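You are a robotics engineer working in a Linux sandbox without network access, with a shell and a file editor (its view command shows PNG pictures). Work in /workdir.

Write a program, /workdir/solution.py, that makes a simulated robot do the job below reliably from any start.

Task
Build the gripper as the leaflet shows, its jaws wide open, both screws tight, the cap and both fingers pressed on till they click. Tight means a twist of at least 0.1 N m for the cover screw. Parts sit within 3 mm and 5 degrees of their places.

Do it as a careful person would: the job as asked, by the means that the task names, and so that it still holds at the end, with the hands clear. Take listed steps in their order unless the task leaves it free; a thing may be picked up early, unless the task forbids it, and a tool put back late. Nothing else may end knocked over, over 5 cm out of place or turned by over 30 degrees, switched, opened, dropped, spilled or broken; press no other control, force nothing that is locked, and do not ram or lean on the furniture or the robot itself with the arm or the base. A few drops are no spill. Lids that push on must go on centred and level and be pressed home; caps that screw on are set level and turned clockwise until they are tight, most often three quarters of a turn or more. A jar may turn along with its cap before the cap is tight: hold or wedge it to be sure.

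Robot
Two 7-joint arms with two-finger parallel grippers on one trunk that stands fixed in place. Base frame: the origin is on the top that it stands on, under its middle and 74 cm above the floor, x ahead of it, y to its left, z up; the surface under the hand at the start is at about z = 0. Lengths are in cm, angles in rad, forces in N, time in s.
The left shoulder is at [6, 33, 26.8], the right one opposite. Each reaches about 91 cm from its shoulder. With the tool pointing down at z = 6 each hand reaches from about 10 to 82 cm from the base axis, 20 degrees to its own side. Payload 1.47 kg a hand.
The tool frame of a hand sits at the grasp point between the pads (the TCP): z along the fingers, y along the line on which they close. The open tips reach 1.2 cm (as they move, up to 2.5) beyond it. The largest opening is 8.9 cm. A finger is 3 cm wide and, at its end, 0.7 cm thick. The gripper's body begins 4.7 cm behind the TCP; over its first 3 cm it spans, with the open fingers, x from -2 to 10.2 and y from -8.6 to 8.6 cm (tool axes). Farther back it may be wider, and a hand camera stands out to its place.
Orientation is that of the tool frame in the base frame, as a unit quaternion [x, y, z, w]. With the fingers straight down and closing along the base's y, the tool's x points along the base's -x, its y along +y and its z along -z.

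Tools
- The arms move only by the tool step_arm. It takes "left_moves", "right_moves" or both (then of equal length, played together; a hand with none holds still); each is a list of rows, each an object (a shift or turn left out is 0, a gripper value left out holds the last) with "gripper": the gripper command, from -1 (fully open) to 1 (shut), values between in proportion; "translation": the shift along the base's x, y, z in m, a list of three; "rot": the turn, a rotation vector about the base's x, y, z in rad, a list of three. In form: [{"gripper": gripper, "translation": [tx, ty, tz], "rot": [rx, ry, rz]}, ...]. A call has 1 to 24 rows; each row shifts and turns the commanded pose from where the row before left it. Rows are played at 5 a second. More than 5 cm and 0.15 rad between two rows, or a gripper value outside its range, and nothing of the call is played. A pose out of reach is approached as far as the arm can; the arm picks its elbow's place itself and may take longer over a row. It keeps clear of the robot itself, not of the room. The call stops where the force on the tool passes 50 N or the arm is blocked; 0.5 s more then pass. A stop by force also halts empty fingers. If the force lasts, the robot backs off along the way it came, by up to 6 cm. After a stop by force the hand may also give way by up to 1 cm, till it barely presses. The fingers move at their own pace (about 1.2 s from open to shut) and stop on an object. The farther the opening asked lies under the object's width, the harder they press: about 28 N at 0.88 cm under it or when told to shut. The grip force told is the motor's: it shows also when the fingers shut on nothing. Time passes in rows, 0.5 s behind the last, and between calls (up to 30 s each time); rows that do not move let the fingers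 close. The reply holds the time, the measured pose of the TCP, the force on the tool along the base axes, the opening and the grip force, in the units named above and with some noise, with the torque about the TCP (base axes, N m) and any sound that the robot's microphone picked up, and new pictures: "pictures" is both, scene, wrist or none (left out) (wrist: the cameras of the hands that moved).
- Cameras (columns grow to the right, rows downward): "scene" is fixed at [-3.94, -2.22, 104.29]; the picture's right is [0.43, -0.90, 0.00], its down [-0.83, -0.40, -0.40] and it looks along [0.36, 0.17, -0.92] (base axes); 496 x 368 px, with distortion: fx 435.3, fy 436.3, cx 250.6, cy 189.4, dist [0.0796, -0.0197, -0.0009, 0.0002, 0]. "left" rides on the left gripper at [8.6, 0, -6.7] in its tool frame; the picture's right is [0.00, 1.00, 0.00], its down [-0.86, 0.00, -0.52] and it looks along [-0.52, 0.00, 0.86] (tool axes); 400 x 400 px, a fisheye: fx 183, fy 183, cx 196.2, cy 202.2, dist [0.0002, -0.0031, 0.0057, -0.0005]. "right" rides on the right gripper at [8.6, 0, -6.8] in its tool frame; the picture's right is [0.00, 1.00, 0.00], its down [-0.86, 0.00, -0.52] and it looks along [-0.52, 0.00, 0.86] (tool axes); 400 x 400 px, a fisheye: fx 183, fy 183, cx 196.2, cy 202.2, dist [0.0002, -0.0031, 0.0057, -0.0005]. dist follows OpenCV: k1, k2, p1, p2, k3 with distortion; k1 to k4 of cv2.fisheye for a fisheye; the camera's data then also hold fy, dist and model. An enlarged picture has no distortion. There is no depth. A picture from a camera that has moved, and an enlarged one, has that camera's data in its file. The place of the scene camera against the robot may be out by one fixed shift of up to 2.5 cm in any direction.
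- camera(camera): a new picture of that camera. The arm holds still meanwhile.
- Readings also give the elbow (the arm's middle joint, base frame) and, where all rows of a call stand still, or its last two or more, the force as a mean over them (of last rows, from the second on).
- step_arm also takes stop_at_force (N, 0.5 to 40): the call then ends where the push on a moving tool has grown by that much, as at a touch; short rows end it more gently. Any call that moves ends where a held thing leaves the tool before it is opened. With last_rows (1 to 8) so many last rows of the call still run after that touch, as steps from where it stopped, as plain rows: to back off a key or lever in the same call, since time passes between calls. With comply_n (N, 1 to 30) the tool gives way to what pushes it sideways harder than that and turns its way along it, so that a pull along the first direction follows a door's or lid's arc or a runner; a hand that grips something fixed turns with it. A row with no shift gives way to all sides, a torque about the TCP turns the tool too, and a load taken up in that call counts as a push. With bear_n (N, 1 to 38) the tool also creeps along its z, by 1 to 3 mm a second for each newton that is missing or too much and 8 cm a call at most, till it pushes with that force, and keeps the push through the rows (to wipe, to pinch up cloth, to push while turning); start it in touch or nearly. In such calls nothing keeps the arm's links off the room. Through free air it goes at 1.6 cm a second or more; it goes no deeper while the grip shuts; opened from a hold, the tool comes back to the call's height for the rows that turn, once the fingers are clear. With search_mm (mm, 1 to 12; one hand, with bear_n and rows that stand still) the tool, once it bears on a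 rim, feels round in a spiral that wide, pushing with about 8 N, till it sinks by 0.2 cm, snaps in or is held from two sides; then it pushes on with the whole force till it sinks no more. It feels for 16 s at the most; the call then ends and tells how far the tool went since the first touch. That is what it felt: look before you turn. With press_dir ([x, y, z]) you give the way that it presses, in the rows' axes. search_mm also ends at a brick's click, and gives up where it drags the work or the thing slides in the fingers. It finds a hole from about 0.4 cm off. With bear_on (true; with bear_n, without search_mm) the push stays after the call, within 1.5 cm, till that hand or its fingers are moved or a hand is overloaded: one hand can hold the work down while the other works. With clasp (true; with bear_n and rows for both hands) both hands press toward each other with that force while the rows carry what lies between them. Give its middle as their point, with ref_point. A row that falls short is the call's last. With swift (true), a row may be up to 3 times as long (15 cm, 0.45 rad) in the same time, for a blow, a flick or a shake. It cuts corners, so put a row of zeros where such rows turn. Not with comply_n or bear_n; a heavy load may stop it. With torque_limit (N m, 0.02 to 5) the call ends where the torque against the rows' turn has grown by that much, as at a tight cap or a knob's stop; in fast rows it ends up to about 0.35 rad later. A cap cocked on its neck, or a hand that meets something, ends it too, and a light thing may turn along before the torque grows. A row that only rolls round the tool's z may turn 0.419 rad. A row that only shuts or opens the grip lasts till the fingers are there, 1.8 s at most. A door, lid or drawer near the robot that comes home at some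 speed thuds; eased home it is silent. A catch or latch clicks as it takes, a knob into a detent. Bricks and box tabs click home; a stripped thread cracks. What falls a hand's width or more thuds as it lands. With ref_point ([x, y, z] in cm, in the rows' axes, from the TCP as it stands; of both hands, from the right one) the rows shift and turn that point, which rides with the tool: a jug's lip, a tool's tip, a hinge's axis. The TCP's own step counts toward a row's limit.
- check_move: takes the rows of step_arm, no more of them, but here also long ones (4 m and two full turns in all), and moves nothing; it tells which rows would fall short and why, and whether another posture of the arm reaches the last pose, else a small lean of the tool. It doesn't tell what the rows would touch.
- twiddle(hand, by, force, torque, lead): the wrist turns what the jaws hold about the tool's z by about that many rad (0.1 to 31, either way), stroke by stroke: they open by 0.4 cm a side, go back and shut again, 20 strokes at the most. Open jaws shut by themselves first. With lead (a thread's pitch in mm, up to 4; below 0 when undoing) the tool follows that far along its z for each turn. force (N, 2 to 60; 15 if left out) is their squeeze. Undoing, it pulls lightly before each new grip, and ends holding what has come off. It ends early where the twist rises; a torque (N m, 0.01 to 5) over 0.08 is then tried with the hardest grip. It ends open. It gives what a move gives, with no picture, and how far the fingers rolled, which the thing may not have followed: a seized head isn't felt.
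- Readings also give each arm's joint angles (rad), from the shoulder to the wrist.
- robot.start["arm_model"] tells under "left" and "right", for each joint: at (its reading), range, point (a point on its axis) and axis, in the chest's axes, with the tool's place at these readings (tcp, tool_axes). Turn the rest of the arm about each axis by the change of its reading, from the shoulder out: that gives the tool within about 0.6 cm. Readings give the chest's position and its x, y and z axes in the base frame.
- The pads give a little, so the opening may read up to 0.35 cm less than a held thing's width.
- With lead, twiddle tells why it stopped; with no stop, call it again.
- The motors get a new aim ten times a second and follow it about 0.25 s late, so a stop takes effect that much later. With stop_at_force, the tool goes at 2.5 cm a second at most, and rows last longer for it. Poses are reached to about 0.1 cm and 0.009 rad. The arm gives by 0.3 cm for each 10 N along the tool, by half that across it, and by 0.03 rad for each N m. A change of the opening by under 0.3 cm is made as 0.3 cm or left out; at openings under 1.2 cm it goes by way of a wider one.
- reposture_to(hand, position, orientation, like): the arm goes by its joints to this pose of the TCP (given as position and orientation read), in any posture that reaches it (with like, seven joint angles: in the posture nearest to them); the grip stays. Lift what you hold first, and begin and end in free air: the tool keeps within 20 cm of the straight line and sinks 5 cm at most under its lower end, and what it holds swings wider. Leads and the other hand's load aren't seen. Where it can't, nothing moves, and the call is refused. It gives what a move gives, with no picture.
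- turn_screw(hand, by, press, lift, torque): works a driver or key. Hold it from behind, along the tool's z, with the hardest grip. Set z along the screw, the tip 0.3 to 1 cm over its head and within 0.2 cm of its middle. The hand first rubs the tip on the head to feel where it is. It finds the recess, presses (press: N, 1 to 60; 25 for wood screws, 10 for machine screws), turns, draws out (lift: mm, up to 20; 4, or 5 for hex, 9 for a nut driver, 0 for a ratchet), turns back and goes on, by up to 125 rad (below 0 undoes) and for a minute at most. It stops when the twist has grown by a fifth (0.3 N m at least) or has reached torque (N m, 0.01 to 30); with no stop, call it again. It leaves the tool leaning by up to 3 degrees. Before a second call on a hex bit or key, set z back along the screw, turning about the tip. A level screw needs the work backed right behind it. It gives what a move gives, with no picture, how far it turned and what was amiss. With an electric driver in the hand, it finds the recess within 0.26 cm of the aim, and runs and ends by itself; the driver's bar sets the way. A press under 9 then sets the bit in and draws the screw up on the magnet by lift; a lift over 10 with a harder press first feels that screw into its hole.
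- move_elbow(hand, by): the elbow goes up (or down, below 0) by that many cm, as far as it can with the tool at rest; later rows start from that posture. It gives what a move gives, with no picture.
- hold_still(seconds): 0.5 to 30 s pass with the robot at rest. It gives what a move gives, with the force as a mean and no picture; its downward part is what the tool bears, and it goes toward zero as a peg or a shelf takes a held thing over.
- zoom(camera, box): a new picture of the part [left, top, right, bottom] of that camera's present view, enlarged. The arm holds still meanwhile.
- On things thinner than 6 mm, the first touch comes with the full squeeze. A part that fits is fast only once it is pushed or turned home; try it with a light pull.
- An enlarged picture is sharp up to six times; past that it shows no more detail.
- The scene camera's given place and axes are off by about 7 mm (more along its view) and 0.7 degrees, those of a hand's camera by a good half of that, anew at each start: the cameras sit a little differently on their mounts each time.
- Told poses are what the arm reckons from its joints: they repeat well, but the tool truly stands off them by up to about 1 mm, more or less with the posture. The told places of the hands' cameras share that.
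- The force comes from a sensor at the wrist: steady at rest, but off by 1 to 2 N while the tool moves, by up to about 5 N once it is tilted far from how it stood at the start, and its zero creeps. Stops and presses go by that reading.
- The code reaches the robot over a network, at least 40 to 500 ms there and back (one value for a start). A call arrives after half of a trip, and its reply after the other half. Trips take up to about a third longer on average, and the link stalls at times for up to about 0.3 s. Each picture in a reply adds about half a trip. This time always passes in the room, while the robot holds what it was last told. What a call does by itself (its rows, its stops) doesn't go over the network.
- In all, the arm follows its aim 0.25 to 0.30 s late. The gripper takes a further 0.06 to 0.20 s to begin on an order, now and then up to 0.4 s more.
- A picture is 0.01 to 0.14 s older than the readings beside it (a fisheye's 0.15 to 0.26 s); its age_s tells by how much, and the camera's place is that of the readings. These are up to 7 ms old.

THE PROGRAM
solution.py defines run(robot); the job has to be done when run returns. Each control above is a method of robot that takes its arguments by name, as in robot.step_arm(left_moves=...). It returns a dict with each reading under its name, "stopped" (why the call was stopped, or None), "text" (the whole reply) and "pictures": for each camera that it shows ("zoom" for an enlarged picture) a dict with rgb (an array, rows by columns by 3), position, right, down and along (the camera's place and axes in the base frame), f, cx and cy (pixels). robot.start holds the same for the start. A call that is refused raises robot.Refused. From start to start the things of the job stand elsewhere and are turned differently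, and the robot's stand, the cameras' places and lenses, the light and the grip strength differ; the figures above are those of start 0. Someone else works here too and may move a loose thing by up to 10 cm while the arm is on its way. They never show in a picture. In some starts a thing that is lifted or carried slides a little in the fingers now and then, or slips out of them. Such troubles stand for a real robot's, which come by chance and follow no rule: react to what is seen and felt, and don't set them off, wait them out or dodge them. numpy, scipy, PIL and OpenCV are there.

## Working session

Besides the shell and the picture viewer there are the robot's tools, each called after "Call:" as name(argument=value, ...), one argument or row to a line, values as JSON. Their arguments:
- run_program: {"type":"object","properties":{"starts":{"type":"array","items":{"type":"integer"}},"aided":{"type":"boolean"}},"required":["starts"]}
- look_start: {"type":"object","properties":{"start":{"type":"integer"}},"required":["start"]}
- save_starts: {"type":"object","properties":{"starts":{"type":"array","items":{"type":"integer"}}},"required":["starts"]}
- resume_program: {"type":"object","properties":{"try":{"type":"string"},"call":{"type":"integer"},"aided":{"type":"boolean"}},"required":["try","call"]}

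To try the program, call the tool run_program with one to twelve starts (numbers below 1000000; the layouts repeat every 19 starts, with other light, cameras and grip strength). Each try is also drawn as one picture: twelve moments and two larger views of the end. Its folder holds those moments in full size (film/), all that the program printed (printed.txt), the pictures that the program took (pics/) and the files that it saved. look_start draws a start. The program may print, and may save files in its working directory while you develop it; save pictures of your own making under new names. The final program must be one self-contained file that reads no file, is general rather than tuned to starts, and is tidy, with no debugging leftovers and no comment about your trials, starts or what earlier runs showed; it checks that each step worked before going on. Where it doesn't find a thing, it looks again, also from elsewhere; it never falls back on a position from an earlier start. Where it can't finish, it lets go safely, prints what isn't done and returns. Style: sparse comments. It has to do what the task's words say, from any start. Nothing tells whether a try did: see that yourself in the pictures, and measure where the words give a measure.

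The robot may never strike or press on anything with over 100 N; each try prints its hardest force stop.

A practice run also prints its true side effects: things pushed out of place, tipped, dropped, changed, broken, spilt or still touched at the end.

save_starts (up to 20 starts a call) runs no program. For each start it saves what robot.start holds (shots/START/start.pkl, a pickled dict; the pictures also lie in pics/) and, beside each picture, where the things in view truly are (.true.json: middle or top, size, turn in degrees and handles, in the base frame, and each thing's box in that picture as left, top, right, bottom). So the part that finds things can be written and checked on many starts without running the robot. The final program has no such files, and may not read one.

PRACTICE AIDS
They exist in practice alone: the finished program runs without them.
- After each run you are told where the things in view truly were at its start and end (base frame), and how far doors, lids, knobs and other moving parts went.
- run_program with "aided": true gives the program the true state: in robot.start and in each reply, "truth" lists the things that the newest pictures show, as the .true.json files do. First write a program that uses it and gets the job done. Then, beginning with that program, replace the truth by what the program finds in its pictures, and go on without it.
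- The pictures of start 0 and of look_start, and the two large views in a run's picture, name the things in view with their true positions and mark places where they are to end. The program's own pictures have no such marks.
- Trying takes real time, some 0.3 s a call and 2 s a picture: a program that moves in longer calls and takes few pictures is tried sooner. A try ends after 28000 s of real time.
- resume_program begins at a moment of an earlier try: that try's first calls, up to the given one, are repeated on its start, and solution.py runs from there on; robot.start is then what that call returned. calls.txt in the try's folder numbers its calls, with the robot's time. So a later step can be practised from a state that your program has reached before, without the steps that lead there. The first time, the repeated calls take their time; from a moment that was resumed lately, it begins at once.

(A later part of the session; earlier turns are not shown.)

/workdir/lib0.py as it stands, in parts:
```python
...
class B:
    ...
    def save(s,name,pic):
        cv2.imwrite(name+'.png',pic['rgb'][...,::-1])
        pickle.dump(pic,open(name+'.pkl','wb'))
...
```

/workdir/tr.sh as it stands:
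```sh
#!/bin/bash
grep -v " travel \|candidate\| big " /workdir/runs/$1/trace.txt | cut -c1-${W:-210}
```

```bash
cd /workdir && cat src/f_scene.py
```

```text
# ---------------------------------------------------------------- what lies where

FREE = (1.0, 1.0, 1.0, 0.5, 0.5, 0.5)
LYING = (1.0, 1.0, 0.2, 0.1, 0.1, 0.5)
FLAT = (1.0, 1.0, 0.1, 0.004, 0.004, 0.3)
SLIDING = (0.4, 0.05, 0.03, 0.005, 0.005, 0.02)
SCANS = ((36, (9, 27, 45, 61)), (30, (0, 18, 36, 54)), (41, (5, 22, 40, 57)))
SMALL = (SLIDE, PINION, SCREW, BUSH, CAP, FINGER, PAD)


class Thing:
    """A thing at pose T; once it is built in, 'seat' is its pose on the body."""

    def __init__(self, kind, T, sure=1.0):
        self.kind, self.T, self.sure = kind, T, sure
        self.seat, self.seen_by, self.share, self.fast = None, None, 1.0, False

    @property
    def middle(self):
        return carry(self.T, self.kind.shape.middle)

    @property
    def lowest(self):
        return carry(self.T, self.kind.shape.hull)[:, 2].min()

    def covers(self, points, margin=0.5):
        """The share of the points that lie in the thing, or this close to it."""
        return (distances(dots(points), blocks_of(self.kind.bulk, self.T)) < margin).mean()


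class Scene:
    """The things found so far, and the looking for them."""

    def __init__(self, rig):
        self.rig, self.things, self.lost = rig, [], []
        self.doubtful, self.hints, self.duds = [], [], []
        self.surveyed, self.driver_rest, self.body_astray = False, None, False

    def one(self, kind):
        return next((t for t in self.things if t.kind is kind), None)

    def built(self, *kinds):
        return [t for t in self.things if t.seat is not None and (not kinds or t.kind in kinds)]

    def strays(self):
        """The parts that are not built in yet."""
        return [t for t in self.things if t.seat is None and t.kind in (COVER, *SMALL)]

    def missing(self, kind):
        return kind.count - sum(t.kind is kind for t in self.things)

    def assembly(self, without=()):
        T = self.one(BODY).T
        return Model([(t.kind.shape, t.seat) for t in self.built() if t not in without], shift(*T[:2, 3]) @ turn(Z, heading(T[:3, 0])), FLAT)

    def move_body(self, T):
        for thing in self.built():
            thing.T = T @ thing.seat

    def register(self, views, models=(), slack=0.6, wobble=0.05, unsure=()):
        """Corrects the pose of the assembly by all but its unsure parts, fitting the other models along with it."""
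        whole = self.assembly(unsure)
        for reach in (slack, 0.08) if views else ():
            views = fit(views, [*models, whole], reach, [(t.kind.shape, t.T) for t in unsure], wobble)
        sketch(views, [*models, whole], "compare")
        trace("  body", show6(gap_between(whole.prior, whole.T)), whole.share, whole.least, "drift", views and views[-1].drift)
        self.body_astray = whole.share < 0.5
        if self.body_astray:
            raise Failed("the body is not where it was")
        self.move_body(whole.T)
        return views

    def jaw(self, member):
        """The built parts that slide as one with this one."""
        return [t for t in self.built(SLIDE, FINGER, PAD) if t.seat[0, 3] * member.seat[0, 3] > 0]

    def measure_jaw(self, views, member, slack, screens=()):
        """Corrects where a jaw stands on the body; tells whether it was seen."""
        riders, body, tries = self.jaw(member), self.one(BODY).T, []
        now = next(t.seat[0, 3] for t in riders if t.kind is SLIDE)
        members = [(t.kind.shape, inv(member.seat) @ t.seat) for t in riders]
        for x in now, *np.sign(now) * (POST - 0.4 * np.arange(6)):
            tries.append(Model(members, body @ shift(x - now) @ member.seat, SLIDING, body))
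            for reach in (slack if x == now else 0.25, 0.08):
                fit(views, tries[-1:], reach, self.screens(riders) + list(screens), 0.001)
            if tries[0].share > 0.7:
                break
        model = max(tries, key=lambda m: m.gain + 4 * (m is tries[0]))
        trace("  jaw", show6(gap_between(member.seat, inv(body) @ model.T)), model.share, model.length, np.array([m.share for m in tries]))
        for thing, (_, T) in zip(riders, model.placed()) if model.share > 0.5 else ():
            thing.T, thing.seat = T, inv(body) @ T
        return model.share > 0.5

    def shortfalls(self):
        """How far each slide stands in from wide open."""
        return [POST - abs(t.seat[0, 3]) for t in self.built(SLIDE)]

    def blocks(self, without=()):
        leaflet = self.one(LEAFLET)
        if leaflet is None:
            return [block(0, 60, -100, 100, 0, 12), block(42, 60, -100, 100, 0, 27), block(56, 90, -100, 100, 0, 100)]
        foot, ys = leaflet.T[:3, 3], [t.middle[1] for t in self.things]
        upright = pose(foot, turn(Z, heading(leaflet.T[:3, 0]))[:3, :3])
        found = blocks_of([prism(rect(-21, 21, 13, 19.5), 0, 24), prism(rect(-21, 21, 6.5, 13), 0, 11)], upright)
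        found += [block(foot[0] + 20, 150, -150, 150, 0, 100), block(20, 90, max(max(ys) + 20, foot[1] + 58), 150, 0, 27)]
        return found + [b for t in self.things if t not in without for b in blocks_of(t.kind.bulk, t.T)]

    def screens(self, without=()):
        return [(t.kind.shape, t.T) for t in self.things if t not in without and t.kind not in (BOARD, TRAY)]

    def floor_at(self, points, margin=0.0):
        """The height of what a thing would lie on there."""
        boards = [t for t in self.things if t.kind in (BOARD, TRAY)]
        return BOARD_TOP * np.any([(np.abs(carry(inv(t.T), points)[..., :2]) < t.kind.shape.high[:2] + margin).all(-1) for t in boards], 0)

    def floors(self, point, margin):
        return sorted({self.floor_at(point, -margin), self.floor_at(point, margin)})

    # ---- getting pictures

    def go_first(self, hand, poses, blocks, gap=None):
        """Travels to the easiest of the first few poses that the arm can take."""
        ranked = []
        for rank, T in poses:
            ranked += [(rank + cost, T, q) for cost, q in self.rig.postures(hand, [T], blocks, gap, 0.7)[:2]]
            if len(ranked) >= 7:
                break
        arrived = any(self.rig.travel(hand, T, q, blocks) for _, T, q in sorted(ranked, key=lambda r: r[0])[:5])
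        if not arrived: trace("NO POSE", hand, len(poses), len(ranked))
        return arrived

    def park(self, hand):
        side, foot = (1 if hand == "left" else -1), self.rig.arms[hand].foot
        poses = [(0.2 * k, pose(foot) @ turn(Z, side * swing) @ shift(42, 0, 45) @ tool_down(PI + twist))
                 for k, swing in enumerate((0.9, 0.6, 1.2)) for twist in (0, -1.5, 1.5)]
        if any(norm((self.rig.tool(hand) - T)[:3, 3]) < 2 for _, T in poses) or self.go_first(hand, poses, self.blocks()):
            self.rig.parked[hand] = self.rig.joints(hand)

    def take_view(self, hand, point, spread, distance, leans, earlier=(), target=(), avoid=()):
        """Brings the camera to where it sees the point, from a side apart from the earlier eyes."""
        rig, blocks = self.rig, self.blocks() + list(avoid)
        choices = [(0.3 * i + 0.5 * j, rig.viewpoint(hand, point, distance * far, yaw, lean))
                   for i, lean in enumerate(leans) for j, far in enumerate((1, 1.3, 1.7, 2.2)) for yaw in np.arange(18) * PI / 9]
        tools = np.array([T for _, T in choices])
        free = clearance(placed(tools, hand_balls(rig.gap(hand))), blocks + COLUMNS + TRUNK) > 1.5
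        free &= rig.arms[hand].stretch(tools) < 4
        eyes = (tools @ rig.eye(hand))[:, :3, 3]
        hidden = np.zeros((4, len(eyes)), bool)
        for shape, T in ROBOT + self.screens(target) + hand_screens(rig.tool(other(hand)), rig.gap(other(hand))):
            back = inv(T)
            for row, off in zip(hidden, np.array([X, -X, Y, -Y]) * spread):
                row |= shape.hides(np.tile(carry(back, point + off), (len(eyes), 1)), carry(back, eyes))
        poses = []
        for i in np.flatnonzero(free & (hidden.sum(0) < 3)):
            (rank, T), sight = choices[i], eyes[i] - point
            apart = min([angle_between(sight, eye - point) for eye in earlier] + [1.2])
            poses.append((rank + hidden[:, i].sum() + 2.5 * (1.2 - apart) ** 2 + 0.25 * norm(gap_between(rig.tool(hand), T)[3:]), T))
        return self.go_first(hand, sorted(poses, key=lambda p: p[0]), blocks)

    def look(self, hand, point, half, stands, target=(), avoid=(), apart=()):
        """Pictures of the point from several sides; a stand is a distance and the leans to try."""
        views = []
        for distance, *leans in stands:
            if self.take_view(hand, point, min(1.0, half / 3), distance, leans, [*apart, *(v.camera[:3, 3] for v in views)], target, avoid):
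                views.append(self.rig.snap(hand, point, half))
        return views

    def sweep(self, hand, x, y):
        """Three pictures of a strip of the table, from high above it."""
        rig = self.rig
        poses = [(0, rig.viewpoint(hand, np.array([x, y, 0]), 43, yaw, 0, 0.33)) for yaw in (-PI / 2, PI / 2)]
        if not self.go_first(hand, poses, self.blocks()):
            return []
        return [rig.snap(hand, np.array([at, y, 0]), 15.5) for at in (x - 23, x, x + 22)]

    def overview(self, hand, y):
        """A wide picture toward the back of the table."""
        point = np.array([56, y, 11])
        poses = [(0, self.rig.viewpoint(hand, point, 48, yaw, lean)) for yaw, lean in ((0, 0.75), (0.3, 0.7), (-0.3, 0.7), (0, 0.6))]
        return [self.rig.snap(hand, point, 33)] if self.go_first(hand, poses, self.blocks()) else []

    # ---- finding things in pictures

    def best_fit(self, views, kind, poses, places, grain, leeway, screens=(), tries=3, wobble=0.1, alone=False):
        models = [Model(kind.shape, T, leeway) for _, T in search(views, kind.shape, poses, places, grain)[:tries]]
        return max((self.rated(views, kind, m, 1.5 * grain, screens, wobble, alone) for m in models), key=lambda m: m.worth)

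    def rated(self, views, kind, model, slack, screens=(), wobble=0.1, alone=False):
        fit(views, [model], slack, screens, wobble)
        model.tint = tint(views, kind, model.T, alone)
        model.worth = model.gain * min(1, model.tint / 0.5) - 1e3 * (model.tint < 0.15)
        return model

    def find_big(self, views, kind, places, grain, yaws):
        """Adds the thing, if it is still missing and the pictures show it at one of the places."""
        if self.one(kind):
            return
        height, likely = kind.lying(kind.downs[0]) @ np.r_[kind.shape.middle[:2], 0.7 * kind.shape.high[2], 1], False
        for view in views:
            mask = cv2.blur(np.float32(view.coloured(kind.colour) & ~view.blank), (int(9 * kind.shape.radius),) * 2)
            seen = view.open_to(places + height[:3], margin=0)
            seen[seen] = mask[tuple(view.project(places[seen] + height[:3]).astype(int).T[::-1])] > 0.3
            likely |= seen
        if np.any(likely):
            model = self.best_fit(views, kind, [kind.lying(kind.downs[0], a) for a in yaws], places[likely], grain, FLAT, wobble=0.3)
            trace("big", kind.name, show(model.T), model.share, model.gain, model.tint)
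            if model.share > 0.5 and model.tint > 0.4:
                self.things.append(Thing(kind, shift(z=-model.T[2, 3] * (kind in (BOARD, TRAY))) @ model.T))

    def blot(self, views, things):
        for view in views:
            for shape, T in ROBOT:
                view.blot(shape.solids[:2], T)
            for thing in things:
                view.blot(thing.kind.bulk[1:4] if thing.kind in (BOARD, TRAY) else thing.kind.bulk, thing.T)

    def candidates(self, views, kinds):
        """What may be things of these kinds in the pictures, the likeliest first, none overlapping another.

        Spots that fit none of them are kept as hints."""
        spots, found, done, kept, foot = [], [], [], [], self.one(LEAFLET).T[:3, 3]
        corners = [p for t in self.things if t.kind in (BOARD, TRAY) for p in carry(t.T, t.kind.shape.hull) if p[2] < 1]
        for view in views:
            pixels, busy = view.busy_spots()
            points = view.on_plane(pixels, 1.2)
            within = (points[:, 0] > -6) & (points[:, 0] < foot[0] + 21) & (np.abs(points[:, 1] - foot[1]) < 60)
            spots += zip(busy[within], points[within])

        def doubt(point):
            return 0.5 ** sum(any(norm((point - p)[:2]) < 1.2 for p in group) for group in (corners, self.duds))

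        for busy, point in sorted(spots, key=lambda s: -s[0]):
            if any(norm(point - p) < 0.9 for _, p, _ in done) or any(t.sure > 0.55 and t.covers(point[None]) for _, t in found):
                continue
            near = sorted((v for v in views if v.open_to(point + 0.7 * np.array([X, -X, Y, -Y]), margin=10).mean() > 0.4),
                          key=lambda v: np.abs(v.project(point) - v.half).max())[:2]
            plausible = [kind for kind in SMALL if near and near[0].shows(kind.colour, point)]
            done.append((busy * doubt(point), point, plausible))
            for kind in (kind for kind in kinds if kind in plausible):
                grain, half = np.clip(kind.shape.radius / 12, 0.1, 0.35), 0.85 * kind.shape.radius
                poses = kind.poses(min(0.3, 2 * grain / kind.shape.radius), kind.rests if self.surveyed else kind.downs)
                places = grid(point, half, grain, self.floors(point, half + 1))
                model = self.best_fit(near, kind, poses, places, grain, LYING, tries=2, alone=True)
                if model.share > 0.42 and model.tint > 0.2:
                    sure = model.share * min(1, model.tint / 0.6) * doubt(carry(model.T, kind.shape.middle))
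                    found.append((sure * model.worth / len(near), Thing(kind, model.T, sure)))
        for _, thing in sorted(found, key=lambda f: -f[0]):
            if all(t.covers(carry(thing.T, thing.kind.shape.points[::5])) < 0.4 for t in kept):
                kept.append(thing)
        self.hints = [(p, plausible) for _, p, plausible in sorted(done, key=lambda d: -d[0])
                      if not any(t.covers(p[None]) for t in kept if t.sure > 0.45)]
        return sorted(kept, key=lambda t: -t.sure)

    def add_small(self, views):
        """Adds what the pictures show of the small parts that are missing."""
        self.blot(views, self.things)
        self.doubtful = []
        for thing in self.candidates(views, [kind for kind in SMALL if self.missing(kind) > 0]):
            trace("candidate", thing.kind.name, thing.middle, thing.sure)
            if self.missing(thing.kind) > 0 and thing.sure > 0.45:
                self.things.append(thing)
            elif thing.sure > 0.25:
                self.doubtful.append(thing)

    def calibrate(self, hand):
        """Corrects the camera's mount from pictures of the body."""
        body = self.one(BODY)
        views = self.look(hand, body.middle + 1.5 * Z, 8, [(24, 0.15, 0.55), (17, 0.85, 0.55), (17, 0.85, 0.55), (20, 0.7, 0.55),
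                                                           (17, 0.3, 0.55), (24, 0.85, 0.55)], [body])
        for first in (1.3, 0.9, 1.8) if len(views) > 2 else ():
            model, self.rig.mount[hand][:] = Model(BODY.shape, body.T, FLAT), np.eye(4)
            for slack, wobble in ((first, 0.3), (0.7, 0.2), (0.3, 0.1), (0.1, 0.05)):
                fit(views, [model], slack, wobble=wobble, calibrate=True)
            trace("calibrate", hand, len(views), gap_between(np.eye(4), self.rig.mount[hand]) * (1, 1, 1, 57, 57, 57), show(model.T), model.share)
            if model.share > 0.68:
                body.T = model.T
                return True
        self.rig.mount[hand][:] = np.eye(4)
        return False

    def scan(self, x, ys):
        """Pictures of the whole table from both hands: wide ones, and strips."""
        wide, views = [], []
        for hand, side in (("right", -1), ("left", 1)):
            self.park(other(hand))
            wide += [] if self.one(LEAFLET) else self.overview(hand, side * (ys[0] + 5))
            views += [view for y in ys for view in self.sweep(hand, x, side * y)]
        self.park("left")
        return wide, views

    def survey(self):
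        """Finds the things of the job and calibrates both cameras."""
        across, around, calibrated = np.arange(-6, 7) * 0.07 - PI / 2, np.arange(32) * PI / 32, set()
        for x, ys in SCANS:
            wide, views = self.scan(x, ys)
            self.find_big(wide, LEAFLET, grid((58, 0), (16, 45), 1.2), 1.2, across)
            self.blot(views, self.things)
            self.find_big(views, BODY, grid((32, 0), (20, 45), 0.5), 0.5, around)
            if not self.one(LEAFLET) or not self.one(BODY):
                continue
            for hand in HANDS:
                if hand not in calibrated and self.calibrate(hand):
                    calibrated.add(hand)
                self.park(hand)
            if len(calibrated) < 2:
                self.things.remove(self.one(BODY))
                continue
            self.one(BODY).seat, places = np.eye(4), grid((35, 0), (20, 60), 1)
            self.find_big(views, TRAY, places, 1, across)
            if self.one(TRAY):
                self.find_big(views, BOARD, places[norm(places - self.one(TRAY).middle, axis=1) > 20], 1, across)
                self.find_big(views, DRIVER, grid(self.one(TRAY).middle, 11, 0.5, [BOARD_TOP]), 0.5, np.arange(96) * PI / 48)
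            self.find_big(views, COVER, grid((35, 0), (25, 60), 0.5, [BOARD_TOP]), 0.5, around)
            if all(self.one(kind) for kind in (BOARD, TRAY, DRIVER, COVER)):
                self.add_small(views)
                self.surveyed = True
                return
        raise Failed("the things of the job were not all found")

    # ---- close looks

    def identify(self, views, thing):
        """The pose that fits the close pictures best, as a rated model."""
        kind, point, screens = thing.kind, thing.middle, self.screens([thing])
        grain = np.clip(kind.shape.radius / 14, 0.08, 0.3)
        floors, step = self.floors(point, kind.shape.radius), min(0.25, 2 * grain / kind.shape.radius)
        if thing.lowest > floors[-1] + 0.5:
            floors = thing.lowest + np.array([-0.25, 0, 0.25])
        models = [self.rated(views, kind, Model(kind.shape, thing.T @ U, FREE), 0.4, screens, 0.05)
                  for U in [np.eye(4)] + [shift(z=0.8) @ turn(X, PI)] * (kind is COVER)]
        for down in kind.rests:
            models.append(self.best_fit(views, kind, kind.poses(step, [down]), grid(point, 1.0, grain, floors), grain, FREE, screens, 2, 0.05))
        for half, enough in (1.0, 0.72), (0.8 * kind.shape.radius + 0.8, 0.6):
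            best = max(models, key=lambda m: m.worth)
            if best.share < enough or half == 1 and kind.settled(best.T) is None:
                places = grid(point, half, 1.5 * grain, floors)
                models.append(self.best_fit(views, kind, kind.any_poses(0.35), places, 1.5 * grain, FREE, screens, 8, 0.05))
        trace("identify", kind.name, *["%.2f/%.1f" % (m.share, m.worth) for m in models])
        return self.rated(views, kind, Model(kind.shape, max(models, key=lambda m: m.worth).T, FREE), 0.1, screens, 0.05)

    def inspect(self, hand, thing):
        """Measures a loose thing from close by; tells whether it is there."""
        half = thing.kind.shape.radius + 2
        stands = [(13 + half, 0.3, 0.1, 0.6), (13 + half, 0.75, 0.5, 0.2), (13 + half, 0.75, 0.5, 0.2)]
        self.park(other(hand))
        views = self.look(hand, thing.middle, half, stands, [thing])
        if len(views) < 2:
            return False
        model = self.identify(views, thing)
        T = thing.kind.settled(model.T) if thing.lowest < BOARD_TOP + 0.5 else None
        free = show(model.T)
        if T is not None:
            model = self.rated(views, thing.kind, Model(thing.kind.shape, T, FLAT), 0.1, self.screens([thing]), 0.05)
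        trace("inspect", hand, thing.kind.name, len(views), free, T is not None, show(model.T), "low %.2f" % carry(model.T, thing.kind.shape.hull)[:, 2].min(), model.share, model.tint)
        sketch(views, [model], "inspect")
        if model.share < (0.44 if thing.kind is SCREW else 0.48) or model.tint < 0.3:
            return False
        thing.T, thing.seen_by, thing.share = model.T, hand, model.share
        for stale in self.strays():
            if stale is not thing and thing.covers(carry(stale.T, stale.kind.shape.points[::5]), 0.1) > 0.4:
                self.things.remove(stale)
        return True

    def nearer_hand(self, point):
        return min(HANDS, key=lambda h: abs(norm((point - self.rig.arms[h].foot)[:2]) - 30))

    def forget_absent(self, views, things):
        """Forgets those of the things that the pictures no longer show in their places."""
        for thing in things if views else ():
            model = Model(thing.kind.shape, thing.T, LYING)
            fit(views, [model], 0.3, self.screens([thing]), 0.1)
            if model.length > 5 * thing.kind.shape.radius and model.share < 0.38:
                trace("forgotten", thing.kind.name, thing.middle, model.share)
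                self.things.remove(thing)

    def look_around(self, point):
        """Pictures of what lies within some 14 cm of the point."""
        hand = self.nearer_hand(point)
        self.park(other(hand))
        views = self.look(hand, point * (1, 1, 0) + Z, 15, [(34, 0.1, 0.3, 0.5), (34, 0.5, 0.3)], self.things)
        self.forget_absent(views, self.strays())
        return views

    def add_missing(self, views, kind, point, half):
        self.blot(views, self.things)
        for big in (COVER, DRIVER) if kind is DRIVER else (COVER,):
            self.find_big(views, big, grid(point, half, 0.5, (0, BOARD_TOP)), 0.5, np.arange(0, big.period or 2 * PI, 0.07))
        self.add_small(views)

    def search_assembly(self, kind):
        """Adds a thing that has fallen on or against what is built."""
        body, shape, whole = self.one(BODY), kind.shape, self.assembly()
        hand, grain = self.nearer_hand(body.middle), np.clip(shape.radius / 7, 0.15, 0.45)
        self.park(other(hand))
        views = self.look(hand, body.middle + Z, 11, [(27, 0.3, 0.6), (25, 0.8, 0.5), (25, 0.8, 0.5), (25, 0.8, 0.5)], self.built())
        if len(views) < 2:
            return
        views = fit(views, [whole], 0.6)
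        places = grid(body.middle, 9 + 0.3 * shape.radius, grain, np.arange(0.3, 12, grain))
        room = distances(dots(places), [b for s, T in whole.placed() for b in blocks_of(s.solids, T)])
        places = places[np.minimum(room, places[:, 2] + 9 * (room > 3.9)) < min(3.9, 0.8 * shape.radius)]
        places = places[~np.any([s.inside(carry(inv(T), places)) for s, T in whole.placed()], axis=0) | (kind is COVER)]
        crowds = []
        for view in views:
            view.erase(whole)
            crowding = view.crowding(kind.colour, 0.45 * shape.radius * view.scale_at(body.middle))
            u, v = view.project(places).clip(0, 2 * view.half - 1).astype(int).T
            crowds.append(np.sqrt(crowding[v, u]))
        poses = [shift(*-carry(T, shape.middle)) @ T for T in kind.any_poses(min(0.35, 1.3 / shape.radius))]
        places = places[np.argsort(-np.sum(crowds, axis=0))[:np.clip(5_000_000 // len(poses), 600, 12000)]]
        model = self.best_fit(views, kind, poses, places, grain, FREE, self.screens(), 20, 0.05)
        trace("on the assembly", kind.name, show(model.T), model.share, model.length, model.tint)
        sketch(views, [model], "fallen")
        if model.share > 0.4 and model.tint > 0.3:
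            self.things.append(Thing(kind, model.T))

    def lose(self, thing):
        self.things.remove(thing)
        self.lost.append(thing.middle)

    def leads(self, kind):
        """Loose things of this kind to look at: one just lost, those known, then what a wider and wider search brings."""
        def known():
            return sorted((t for t in self.things if t.kind is kind and t.seat is None), key=lambda t: -t.sure)

        def found_by(search, *arguments):
            before = list(self.things)
            search(*arguments)
            return [t for t in known() if t not in before]

        def around(point):
            found = found_by(self.add_missing, self.look_around(point), kind, point, 16)
            if not self.missing(kind):
                yield from found
            if norm((point - self.one(BODY).middle)[:2]) < 20:
                yield from found_by(self.search_assembly, kind)
            yield from found

        while self.lost:
            yield from around(self.lost.pop())
        for thing in known():
            yield thing
            yield from around(thing.middle)
        for x, ys in (None, None), *SCANS:
            if x:
                yield from found_by(self.add_missing, self.scan(x, ys)[1], kind, (35, 0), (30, 65))
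            guesses, earlier = [t.T for t in self.doubtful if t.kind is kind][:3], len(self.duds)
            guesses += [shift(*p[:2], self.floor_at(p)) @ kind.lying(kind.downs[0]) for p, kinds in self.hints if kind in kinds][:4]
            for thing in (Thing(kind, T, 0) for T in guesses):
                if all(norm((thing.middle - p)[:2]) > 1.2 for p in self.duds[earlier:]):
                    self.things.append(thing)
                    yield thing
        yield from found_by(self.search_assembly, kind)

    def seek(self, kind):
        """A loose thing of this kind, measured from close by."""
        for thing in self.leads(kind):
            if thing not in self.things:
                continue
            if thing.seen_by or self.inspect(self.nearer_hand(thing.middle), thing):
                return thing
            self.duds.append(thing.middle)
            self.things.remove(thing)
        raise Failed(f"no {kind.name} found")

    def review(self):
        """Measures the assembly and its jaws anew, and checks that no part has left it."""
        body, built = self.one(BODY), self.built()
        hand = self.nearer_hand(body.middle)
        self.park(other(hand))
        self.rig.jaws(hand, WIDEST)
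        views = self.look(hand, body.T[:3, 3] + 8 * Z, 8.5, [(24, 0.3, 0.6), (22, 0.8, 0.5), (22, 0.8, 0.5)], built)
        views = self.register(views, unsure=self.built(SLIDE, PINION, FINGER, PAD))
        seen = [self.measure_jaw(views, t, 0.5) for t in self.built(SLIDE)]
        self.forget_absent(views, self.built(SCREW, BUSH, CAP, FINGER, PAD))
        sketch(views, [self.assembly()], "final")
        self.lost += [t.middle for t in built if t not in self.things]
        if self.built() != built or not all(seen):
            raise Failed("a part is not seen where it was built in")

    def find_body_again(self):
        """Finds the body, which may have been moved, with what is built on it."""
        body, top = self.one(BODY), (self.built(COVER) or self.built(BODY))[0]
        views = self.look_around(body.middle)
        poses = [turn(Z, heading(body.T[:3, 0]) + a) @ top.seat for a in np.arange(-16, 16) * PI / 32]
        if views:
            model = self.best_fit(views, top.kind, poses, grid(body.middle, 13, 0.4), 0.4, FLAT)
            if model.share > 0.45:
                self.move_body(model.T @ inv(top.seat))
        self.review()

    def free_places(self, kind, lying):
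        """That pose over the origin turned eight ways, each at a flat and clear spot that both hands reach."""
        spots, places, around = grid((32, self.one(BODY).T[1, 3] / 2), (14, 30), 2), [], [turn(Z, k * PI / 4) for k in range(8)]
        blocks = self.blocks([self.one(BOARD)]) + COLUMNS + TRUNK
        strain = sum(np.maximum(0, np.abs(norm(spots - arm.foot, axis=1) - 44) - 14) for arm in self.rig.arms.values())
        hull = carry(lying, kind.shape.hull) * (1, 1, 0)
        outline = np.array([share * hull[(hull @ R[:3, 0]).argmax()] for R in around for share in (1, 0.6, 0.2)])
        for R in around:
            points = spots[:, None] + carry(R, outline)
            floors = np.c_[self.floor_at(points, -2), self.floor_at(points, 2)]
            balls = np.dstack([points + floors[:, :1, None] * Z, np.ones(points.shape[:2])])
            room = distances(balls, blocks) + distances(balls + (0, 0, 3, 4), blocks) - 50 * np.ptp(floors, axis=1)
            best = (room - 0.25 * strain - 0.012 * (spots[:, 0] - 32) ** 2).argmax()
            places.append(shift(*spots[best, :2], floors[best, 0]) @ R @ lying)
        return places
```

```bash
cd /workdir && ls runs/043_start36 | head -80; grep -n "screw" runs/043_start36/trace.txt | cut -c1-220 | head -120; cat runs/043_start36/printed.txt | tail -20
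```

```text
calls.txt
check_cover_203.pkl
check_looking_325.pkl
check_looking_373.pkl
check_looking_420.pkl
check_pinion_163.pkl
check_screw_239.pkl
check_screw_246.pkl
check_screw_284.pkl
check_screw_293.pkl
check_screw_302.pkl
check_screw_319.pkl
check_screw_342.pkl
check_screw_351.pkl
check_screw_359.pkl
check_screw_365.pkl
check_screw_389.pkl
check_screw_398.pkl
check_screw_406.pkl
check_screw_412.pkl
check_slide_121.pkl
check_slide_83.pkl
film
film.png
fits.pkl
pics
printed.txt
replies.txt
solution.py
trace.txt
views
7:c83 v38 t95 cpu10 big screwdriver [ 44.25 -36.91   1.68  89.93  87.1 ] 0.72 75.67 1.00
17:c83 v38 t95 cpu27 candidate screw [ 12.1  -42.14   0.4 ] 0.66
19:c83 v38 t95 cpu27 candidate screw [ 19.21 -16.61   0.46] 0.61
23:c83 v38 t95 cpu27 candidate screw [46.38 15.91  0.44] 0.17
24:c83 v38 t95 cpu27 candidate screw [ 49.44 -38.12   0.51] 0.16
104:c239 v86 t334 cpu51 checkpoint screw_239
105:c246 v89 t341 cpu52 identify screw 0.68/9.7 0.67/9.5 0.36/0.7 0.52/5.4
106:c246 v89 t341 cpu52 inspect right screw 3 [  12.77  -41.43    0.33 -157.43   75.86] True [  12.78  -41.42    0.34 -147.74   76.47] low 0.09 0.67 0.67
107:c246 v89 t341 cpu60 RETRY no way to take the screw as it lay
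108:c246 v89 t341 cpu60 checkpoint screw_246
109:c255 v92 t361 cpu62 identify screw 0.51/4.9 0.52/5.0 0.34/0.3 0.52/5.0 0.52/5.0
110:c255 v92 t361 cpu62 inspect right screw 3 [ 18.46 -16.97   0.25  36.1   74.36] True [ 18.43 -16.99   0.28  39.58  76.48] low 0.02 0.51 0.67
111:c255 v92 t361 cpu62 pick right screw cost 4.83 grasp [ -1.83   0.     2.99  -0.   105.  ] tool [ 20.34 -15.41   2.76  39.58 178.52]
114:c262 v93 t374 cpu62 closed right screw gap 1.08 width 1.09 [0.5 0.3 0.6]
125:c283 v101 t396 cpu64 verify screw [-0.02  0.01 -0.14  1.58 -0.02  0.  ] 0.70 0.68 body [32.05  3.19 -0.02 84.22  0.21]
126:c284 v101 t399 cpu64 checkpoint screw_284
127:c293 v104 t409 cpu65 identify screw 0.68/9.8 0.67/9.4 0.34/0.2 0.56/6.4
128:c293 v104 t409 cpu65 inspect right screw 3 [  12.77  -41.45    0.33 -148.16   75.82] True [  12.78  -41.45    0.33 -147.62   76.47] low 0.08 0.67 0.67
129:c293 v104 t409 cpu70 RETRY no way to take the screw as it lay
130:c293 v104 t409 cpu70 checkpoint screw_293
131:c302 v107 t424 cpu71 identify screw 0.69/9.7 0.69/9.7 0.40/1.9 0.66/9.1
132:c302 v107 t424 cpu71 inspect right screw 3 [  12.78  -41.37    0.32 -163.52   76.82] True [  12.78  -41.37    0.31 -146.74   76.51] low 0.06 0.68 0.68
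133:c302 v107 t424 cpu76 RETRY no way to take the screw as it lay
134:c302 v107 t424 cpu76 checkpoint screw_302
135:c310 v110 t439 cpu77 identify screw 0.70/10.5 0.70/10.4 0.41/1.8 0.70/10.6
136:c310 v110 t439 cpu77 inspect right screw 3 [  12.83  -41.36    0.34 -150.14   74.8 ] True [  12.84  -41.34    0.37 -147.13   76.47] low 0.12 0.70 0.64
137:c310 v110 t439 cpu82 pick right screw cost 12.86 grasp [  0.44  -2.62   0.8  165.    90.  ] tool [ 12.85 -41.64   3.13 -64.82 147.35]
141:c317 v111 t454 cpu82 closed right screw gap 0.41 width 1.60 [-0.3 -1.4  5.8]
142:c319 v111 t458 cpu82 RETRY no grip on the screw
143:c319 v111 t458 cpu82 checkpoint screw_319
144:c325 v114 t463 cpu83 identify screw 0.75/11.4 0.76/11.4 0.36/0.7
145:c325 v114 t463 cpu83 inspect right screw 3 [  13.07  -40.99    0.13 -138.51   75.37] True [  13.08  -40.98    0.15 -145.08   76.46] low -0.10 0.75 0.65
146:c325 v114 t463 cpu88 RETRY no way to take the screw as it lay
151:c342 v119 t492 cpu90 checkpoint screw_342
152:c351 v122 t504 cpu90 identify screw 0.75/11.3 0.76/11.6 0.39/1.5
153:c351 v122 t504 cpu91 inspect right screw 3 [  13.16  -40.96    0.23 -136.45   75.15] True [  13.18  -40.96    0.25 -145.24   76.46] low -0.00 0.75 0.66
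154:c351 v122 t504 cpu95 RETRY no way to take the screw as it lay
155:c351 v122 t504 cpu95 checkpoint screw_351
156:c359 v125 t516 cpu96 identify screw 0.70/10.0 0.70/10.0 0.35/0.4 0.64/8.5
157:c359 v125 t516 cpu96 inspect right screw 3 [  13.24  -41.      0.31 -153.4    75.75] True [  13.24  -40.99    0.31 -145.72   76.47] low 0.06 0.69 0.68
158:c359 v125 t516 cpu101 RETRY no way to take the screw as it lay
159:c359 v125 t516 cpu101 checkpoint screw_359
160:c365 v128 t526 cpu102 identify screw 0.76/11.5 0.77/11.7 0.39/1.4
161:c365 v128 t526 cpu102 inspect right screw 3 [  13.1   -40.97    0.19 -115.69   75.4 ] True [  13.12  -40.97    0.2  -145.24   76.46] low -0.05 0.76 0.64
162:c365 v128 t526 cpu107 RETRY no way to take the screw as it lay
163:c365 v128 t526 cpu107 checkpoint screw_365
164:c373 v131 t538 cpu108 identify screw 0.70/10.1 0.70/10.0 0.35/0.5 0.63/8.3
165:c373 v131 t538 cpu108 inspect right screw 3 [  13.22  -41.03    0.32 -135.59   75.69] True [  13.22  -41.02    0.33 -145.65   76.46] low 0.08 0.69 0.68
166:c373 v131 t538 cpu113 RETRY no way to take the screw as it lay
171:c389 v136 t564 cpu115 checkpoint screw_389
172:c398 v139 t576 cpu115 identify screw 0.76/11.4 0.76/11.5 0.38/1.3
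173:c398 v139 t576 cpu116 inspect right screw 3 [  13.13  -40.97    0.23 -140.16   75.26] True [  13.14  -40.97    0.25 -145.12   76.46] low -0.01 0.75 0.67
174:c398 v139 t576 cpu120 RETRY no way to take the screw as it lay
175:c398 v139 t576 cpu120 checkpoint screw_398
176:c406 v142 t588 cpu121 identify screw 0.70/10.1 0.70/10.1 0.34/0.3 0.70/10.0
177:c406 v142 t588 cpu122 inspect right screw 3 [  13.17  -40.99    0.27 -160.29   76.09] True [  13.18  -40.99    0.27 -145.59   76.49] low 0.02 0.69 0.67
178:c406 v142 t588 cpu126 RETRY no way to take the screw as it lay
179:c406 v142 t588 cpu126 checkpoint screw_406
180:c412 v145 t598 cpu127 identify screw 0.74/11.0 0.75/11.3 0.38/1.3
181:c412 v145 t598 cpu127 inspect right screw 3 [  13.19  -41.01    0.22 -138.64   75.4 ] True [  13.2   -41.01    0.24 -145.38   76.47] low -0.01 0.74 0.65
182:c412 v145 t598 cpu131 RETRY no way to take the screw as it lay
183:c412 v145 t598 cpu131 checkpoint screw_412
184:c420 v148 t611 cpu133 identify screw 0.70/10.0 0.69/9.9 0.35/0.4 0.69/9.8
185:c420 v148 t611 cpu133 inspect right screw 3 [  13.15  -40.99    0.24 -117.92   75.67] True [  13.16  -40.99    0.25 -145.6    76.46] low 0.00 0.68 0.68
186:c420 v148 t611 cpu137 RETRY no way to take the screw as it lay
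While putting a screw in: no way to take the screw as it lay.
While putting a screw in: no way to take the screw as it lay.
While putting a screw in: no way to take the screw as it lay.
While putting a screw in: no grip on the screw.
While putting a screw in: no way to take the screw as it lay.
While putting a screw in: no way to take the screw as it lay.
While putting a screw in: no way to take the screw as it lay.
While putting a screw in: no way to take the screw as it lay.
While putting a screw in: no way to take the screw as it lay.
While putting a screw in: no way to take the screw as it lay.
While putting a screw in: no way to take the screw as it lay.
While putting a screw in: no way to take the screw as it lay.
While putting a screw in: no way to take the screw as it lay.
Stopped: putting a screw in does not succeed
Not done: 1 x screw not built in; 1 x bush not built in; 1 x cap not built in; 2 x finger not built in; 2 x pad not built in; a screw not made fast; jaws not seen to be wide open
```

```bash
cd /workdir && cat off.py fits.py res.sh build.sh ed.py rng.sh; sed -n 1,24p runs/043_start36/trace.txt | cut -c1-200; python3 - <<'E'
from PIL import Image
ims=[Image.open(f'runs/043_start36/views/{n:03d}.jpg').resize((420,420)) for n in (87,88,89,111)]
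W=Image.new('RGB',(420*4,420))
for i,m in enumerate(ims): W.paste(m,(420*i,0))
W.save('v/a.png')
E
```

```text
from dev import *
class Fake:
    class Refused(Exception): pass
    def __init__(s): s.start=None
def load(run,name):
    return restore(Fake(),'/workdir/runs/%s/check_%s.pkl'%(run,name))
# fits.py rundir [name|-] [first view] [last view] : overlays of saved fits
from dev import *
import sys
d=sys.argv[1]; name=sys.argv[2] if len(sys.argv)>2 else '-'; lo=int(sys.argv[3]) if len(sys.argv)>3 else 0; hi=int(sys.argv[4]) if len(sys.argv)>4 else 9999
K={k.name:k for k in list(globals().values()) if isinstance(k,Kind)}
f=open(d+'/fits.pkl','rb'); ims=[]
sc=float(os.environ.get('S',1.25))
while True:
    try: r=pickle.load(f)
    except EOFError: break
    if name!='-' and r['name'] not in name.split(','): continue
    for n,drift in r['views']:
        if lo<=n<=hi:
            v=loadview(d,n); v.drift=drift
            im=draw(v,[] if os.environ.get('RAW') else [(K[k].shape,T) for m in r['models'] for k,T in m],sc,r=int(os.environ.get('R',11)))
            cv2.putText(im,'%d %s %s'%(n,r['name'],v.hand),(3,16),0,0.55,(0,255,255),1,cv2.LINE_AA); ims.append(im)
print(len(ims))
mont(ims[:int(os.environ.get('N',12))],'v/a.png',int(os.environ.get('C',4)),1)
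#!/bin/bash
# res.sh RUN checkpoint [python statement] : builds a solution.py that resumes there (env INJ = kinds not to drop)
cd /workdir
cat > xr.py <<F
def run(robot):
    job = restore(robot, "/workdir/runs/$1/check_$2.pkl")
    try:
        ${3:-job.work()}
    except Failed as e:
        trace("FAILED", e); print(e)
    job.withdraw(); checkpoint(job, "end"); print(job.undone())
F
if [ -n "$INJ" ]; then cat xi.py >> xr.py; echo "_dropped.update([$INJ])" >> xr.py; fi
./build.sh xr.py; grep "checkpoint $2" runs/$1/trace.txt | tail -1
#!/bin/bash
# build.sh [extra test file]
cd /workdir; cat src/*.py $1 > solution.py; python3 -m py_compile solution.py
def sub(f,a,b,n=1):
    f='/workdir/src/'+f; s=open(f).read(); assert a in s,(f,a); open(f,'w').write(s.replace(a,b,n))
def between(f,a,b,new):
    f='/workdir/src/'+f; s=open(f).read(); i=s.index(a); j=s.index(b,i) if b else len(s); open(f,'w').write(s[:i]+new+s[j:])
rng () 
{ 
    W=${W:-170} ./tr.sh $1 | awk -v a=$2 -v b=$3 '{n=substr($1,2)+0} n>=a && n<=b' | grep -v "  body \|along\|compare\|checkpoint" | cut -d' ' -f1,2,5-
}
rp () 
{ 
    awk -v a=$2 -v b=$3 '/^== c/{n=substr($2,2)+0} n>=a && n<=b' runs/$1/replies.txt | grep -v "^chest\|torque\|elbow\|orientation\|^time\|allow a turn\|^$" | cut -c1-${W:-220}
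}
c45 v26 t36 cpu1 big leaflet [ 52.73   1.62   0.15 -90.4   60.22] 0.89 149.56 1.00
c45 v26 t36 cpu3 big body [32.1   3.26  0.01 84.81  0.17] 0.87 138.55 0.91
c61 v32 t59 cpu4 calibrate left 6 [ 0.04  0.22 -0.22  0.02 -0.12  0.02] [32.11  3.34  0.03 84.5   0.07] 0.82
c81 v38 t90 cpu6 calibrate right 6 [-0.08 -0.11  0.29 -0.05 -0.21  0.34] [32.03  3.18  0.   84.91  0.08] 0.82
c83 v38 t95 cpu7 big cover board [ 36.88 -26.51  -0.04 -89.74   0.07] 0.69 246.14 0.87
c83 v38 t95 cpu8 big jaw board [ 34.29  27.64  -0.01 -92.29   0.03] 0.72 161.00 0.97
c83 v38 t95 cpu10 big screwdriver [ 44.25 -36.91   1.68  89.93  87.1 ] 0.72 75.67 1.00
c83 v38 t95 cpu11 big cover [ 35.23 -23.57   0.89  90.21   0.01] 0.94 93.92 0.93
c83 v38 t95 cpu27 candidate pinion [29.64 -8.6   1.28] 0.84
c83 v38 t95 cpu27 candidate slide [27.4  33.3   2.68] 0.80
c83 v38 t95 cpu27 candidate bush [ 42.36 -10.2    0.77] 0.79
c83 v38 t95 cpu27 candidate pad [46.55 36.49  2.52] 0.78
c83 v38 t95 cpu27 candidate slide [21.86 -9.01  1.78] 0.76
c83 v38 t95 cpu27 candidate finger [37.53 19.93  2.03] 0.75
c83 v38 t95 cpu27 candidate pad [29.8  17.88  2.42] 0.75
c83 v38 t95 cpu27 candidate cap [ 36.39 -13.69   0.78] 0.74
c83 v38 t95 cpu27 candidate screw [ 12.1  -42.14   0.4 ] 0.66
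c83 v38 t95 cpu27 candidate finger [50.32 35.07  1.13] 0.65
c83 v38 t95 cpu27 candidate screw [ 19.21 -16.61   0.46] 0.61
c83 v38 t95 cpu27 candidate bush [46.54 38.28  1.15] 0.41
c83 v38 t95 cpu27 candidate bush [70.67 21.46  1.13] 0.31
c83 v38 t95 cpu27 candidate finger [ 67.96 -18.83   0.96] 0.22
c83 v38 t95 cpu27 candidate screw [46.38 15.91  0.44] 0.17
c83 v38 t95 cpu27 candidate screw [ 49.44 -38.12   0.51] 0.16
```

View /workdir/v/a.png

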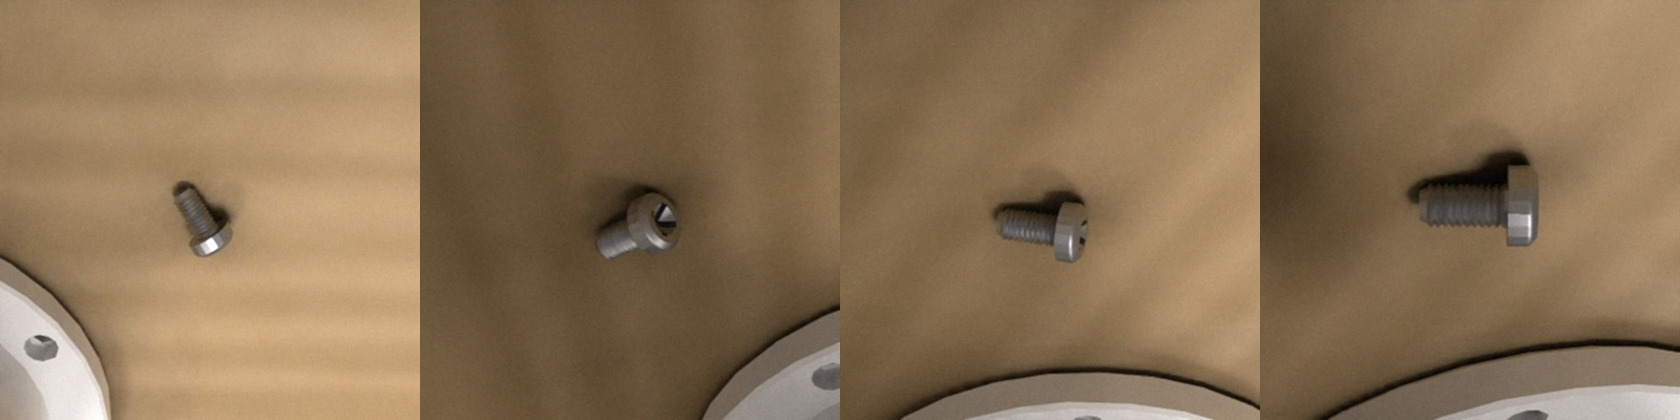

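```bash
cd /workdir && ls -d runs/*_start17 runs/*_start36; for r in runs/*_start17; do echo $r; grep -n "screw" $r/trace.txt | grep -v "driver\|checkpoint\|identify" | cut -c1-200 | head -14; done; . ./rng.sh; rp 043_start36 311 319 | grep -v "^left" | head -70
```

```text
runs/011_start17
runs/043_start36
runs/011_start17
== c311 step_arm {'right_moves': "1 x {'gripper': 0.5280898876404494}"}
right_position: [19.02, -30.08, 22.95]
right_wrist_force: [0.5, 0.3, 0.2]
right_mean force: [0.53, 0.23, 0.28]
right_finger_gap: 2.21
right_finger_force: 0.0
right_joint angles: [0.367, -1.04, 0.122, 2.768, -0.093, 1.688, -0.632]
right_position: [14.51, -41.71, 8.81]
right_wrist_force: [0.8, 0.1, 0.4]
right_finger_gap: 2.21
right_finger_force: 0.0
right_joint angles: [-0.663, -0.473, -0.047, 2.929, -0.072, 1.255, 0.403]
== c313 zoom {'camera': 'right', 'box': [164, 136, 230, 202]}
== c314 step_arm {'right_moves': "4 x {'translation': [-0.0027, -0.0002, -0.0091], 'rot': [-0.0001, 0.0002, -0.001]}"}
right_position: [13.47, -41.76, 5.19]
right_wrist_force: [0.6, 0.4, 0.5]
right_finger_gap: 2.21
right_finger_force: 0.1
right_joint angles: [-0.684, -0.354, -0.066, 2.983, -0.101, 1.084, 0.396]
== c315 step_arm {'right_moves': "11 x {'translation': [-0.0006, 0.0, -0.0019], 'rot': [0.0, 0.0, 0.0]}", 'stop_at_force': 5}
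right_position: [12.88, -41.72, 3.22]
right_wrist_force: [0.5, 0.4, 1.2]
right_finger_gap: 2.21
right_finger_force: 0.0
right_joint angles: [-0.695, -0.276, -0.079, 3.007, -0.122, 0.979, 0.394]
stopped in row 11 (right hand): the force on the tool changed by as much as was asked; the commanded pose now lies on the row's line, as far along as the tool got
== c316 step_arm {'right_moves': "1 x {'gripper': 1.0}"}
right_position: [12.91, -41.85, 3.38]
right_wrist_force: [-0.4, -1.4, 5.8]
right_mean force: [-0.04, -0.74, 3.92]
right_finger_gap: 0.41
right_finger_force: 25.3
right_joint angles: [-0.696, -0.281, -0.077, 3.004, -0.124, 0.986, 0.394]
== c317 step_arm {'right_moves': '2 x {}'}
right_position: [12.91, -41.84, 3.38]
right_wrist_force: [-0.3, -1.4, 5.8]
right_mean force: [-0.35, -1.45, 5.78]
right_finger_gap: 0.41
right_finger_force: 25.6
right_joint angles: [-0.696, -0.281, -0.077, 3.004, -0.124, 0.986, 0.394]
== c318 step_arm {'right_moves': "1 x {'gripper': 0.3932584269662921}"}
right_position: [12.88, -41.82, 3.37]
right_wrist_force: [0.6, 0.2, 0.6]
right_mean force: [0.53, 0.35, 0.9]
right_finger_gap: 2.69
right_finger_force: 0.0
right_joint angles: [-0.696, -0.279, -0.079, 3.004, -0.122, 0.988, 0.393]
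== c319 step_arm {'right_moves': "6 x {'translation': [0.0027, -0.0001, 0.0091], 'rot': [-0.0001, 0.0002, -0.0008]}"}
right_position: [14.57, -41.84, 8.73]
right_wrist_force: [0.5, 0.4, 0.5]
right_finger_gap: 2.69
right_finger_force: 0.1
right_joint angles: [-0.663, -0.469, -0.056, 2.927, -0.073, 1.25, 0.407]
```

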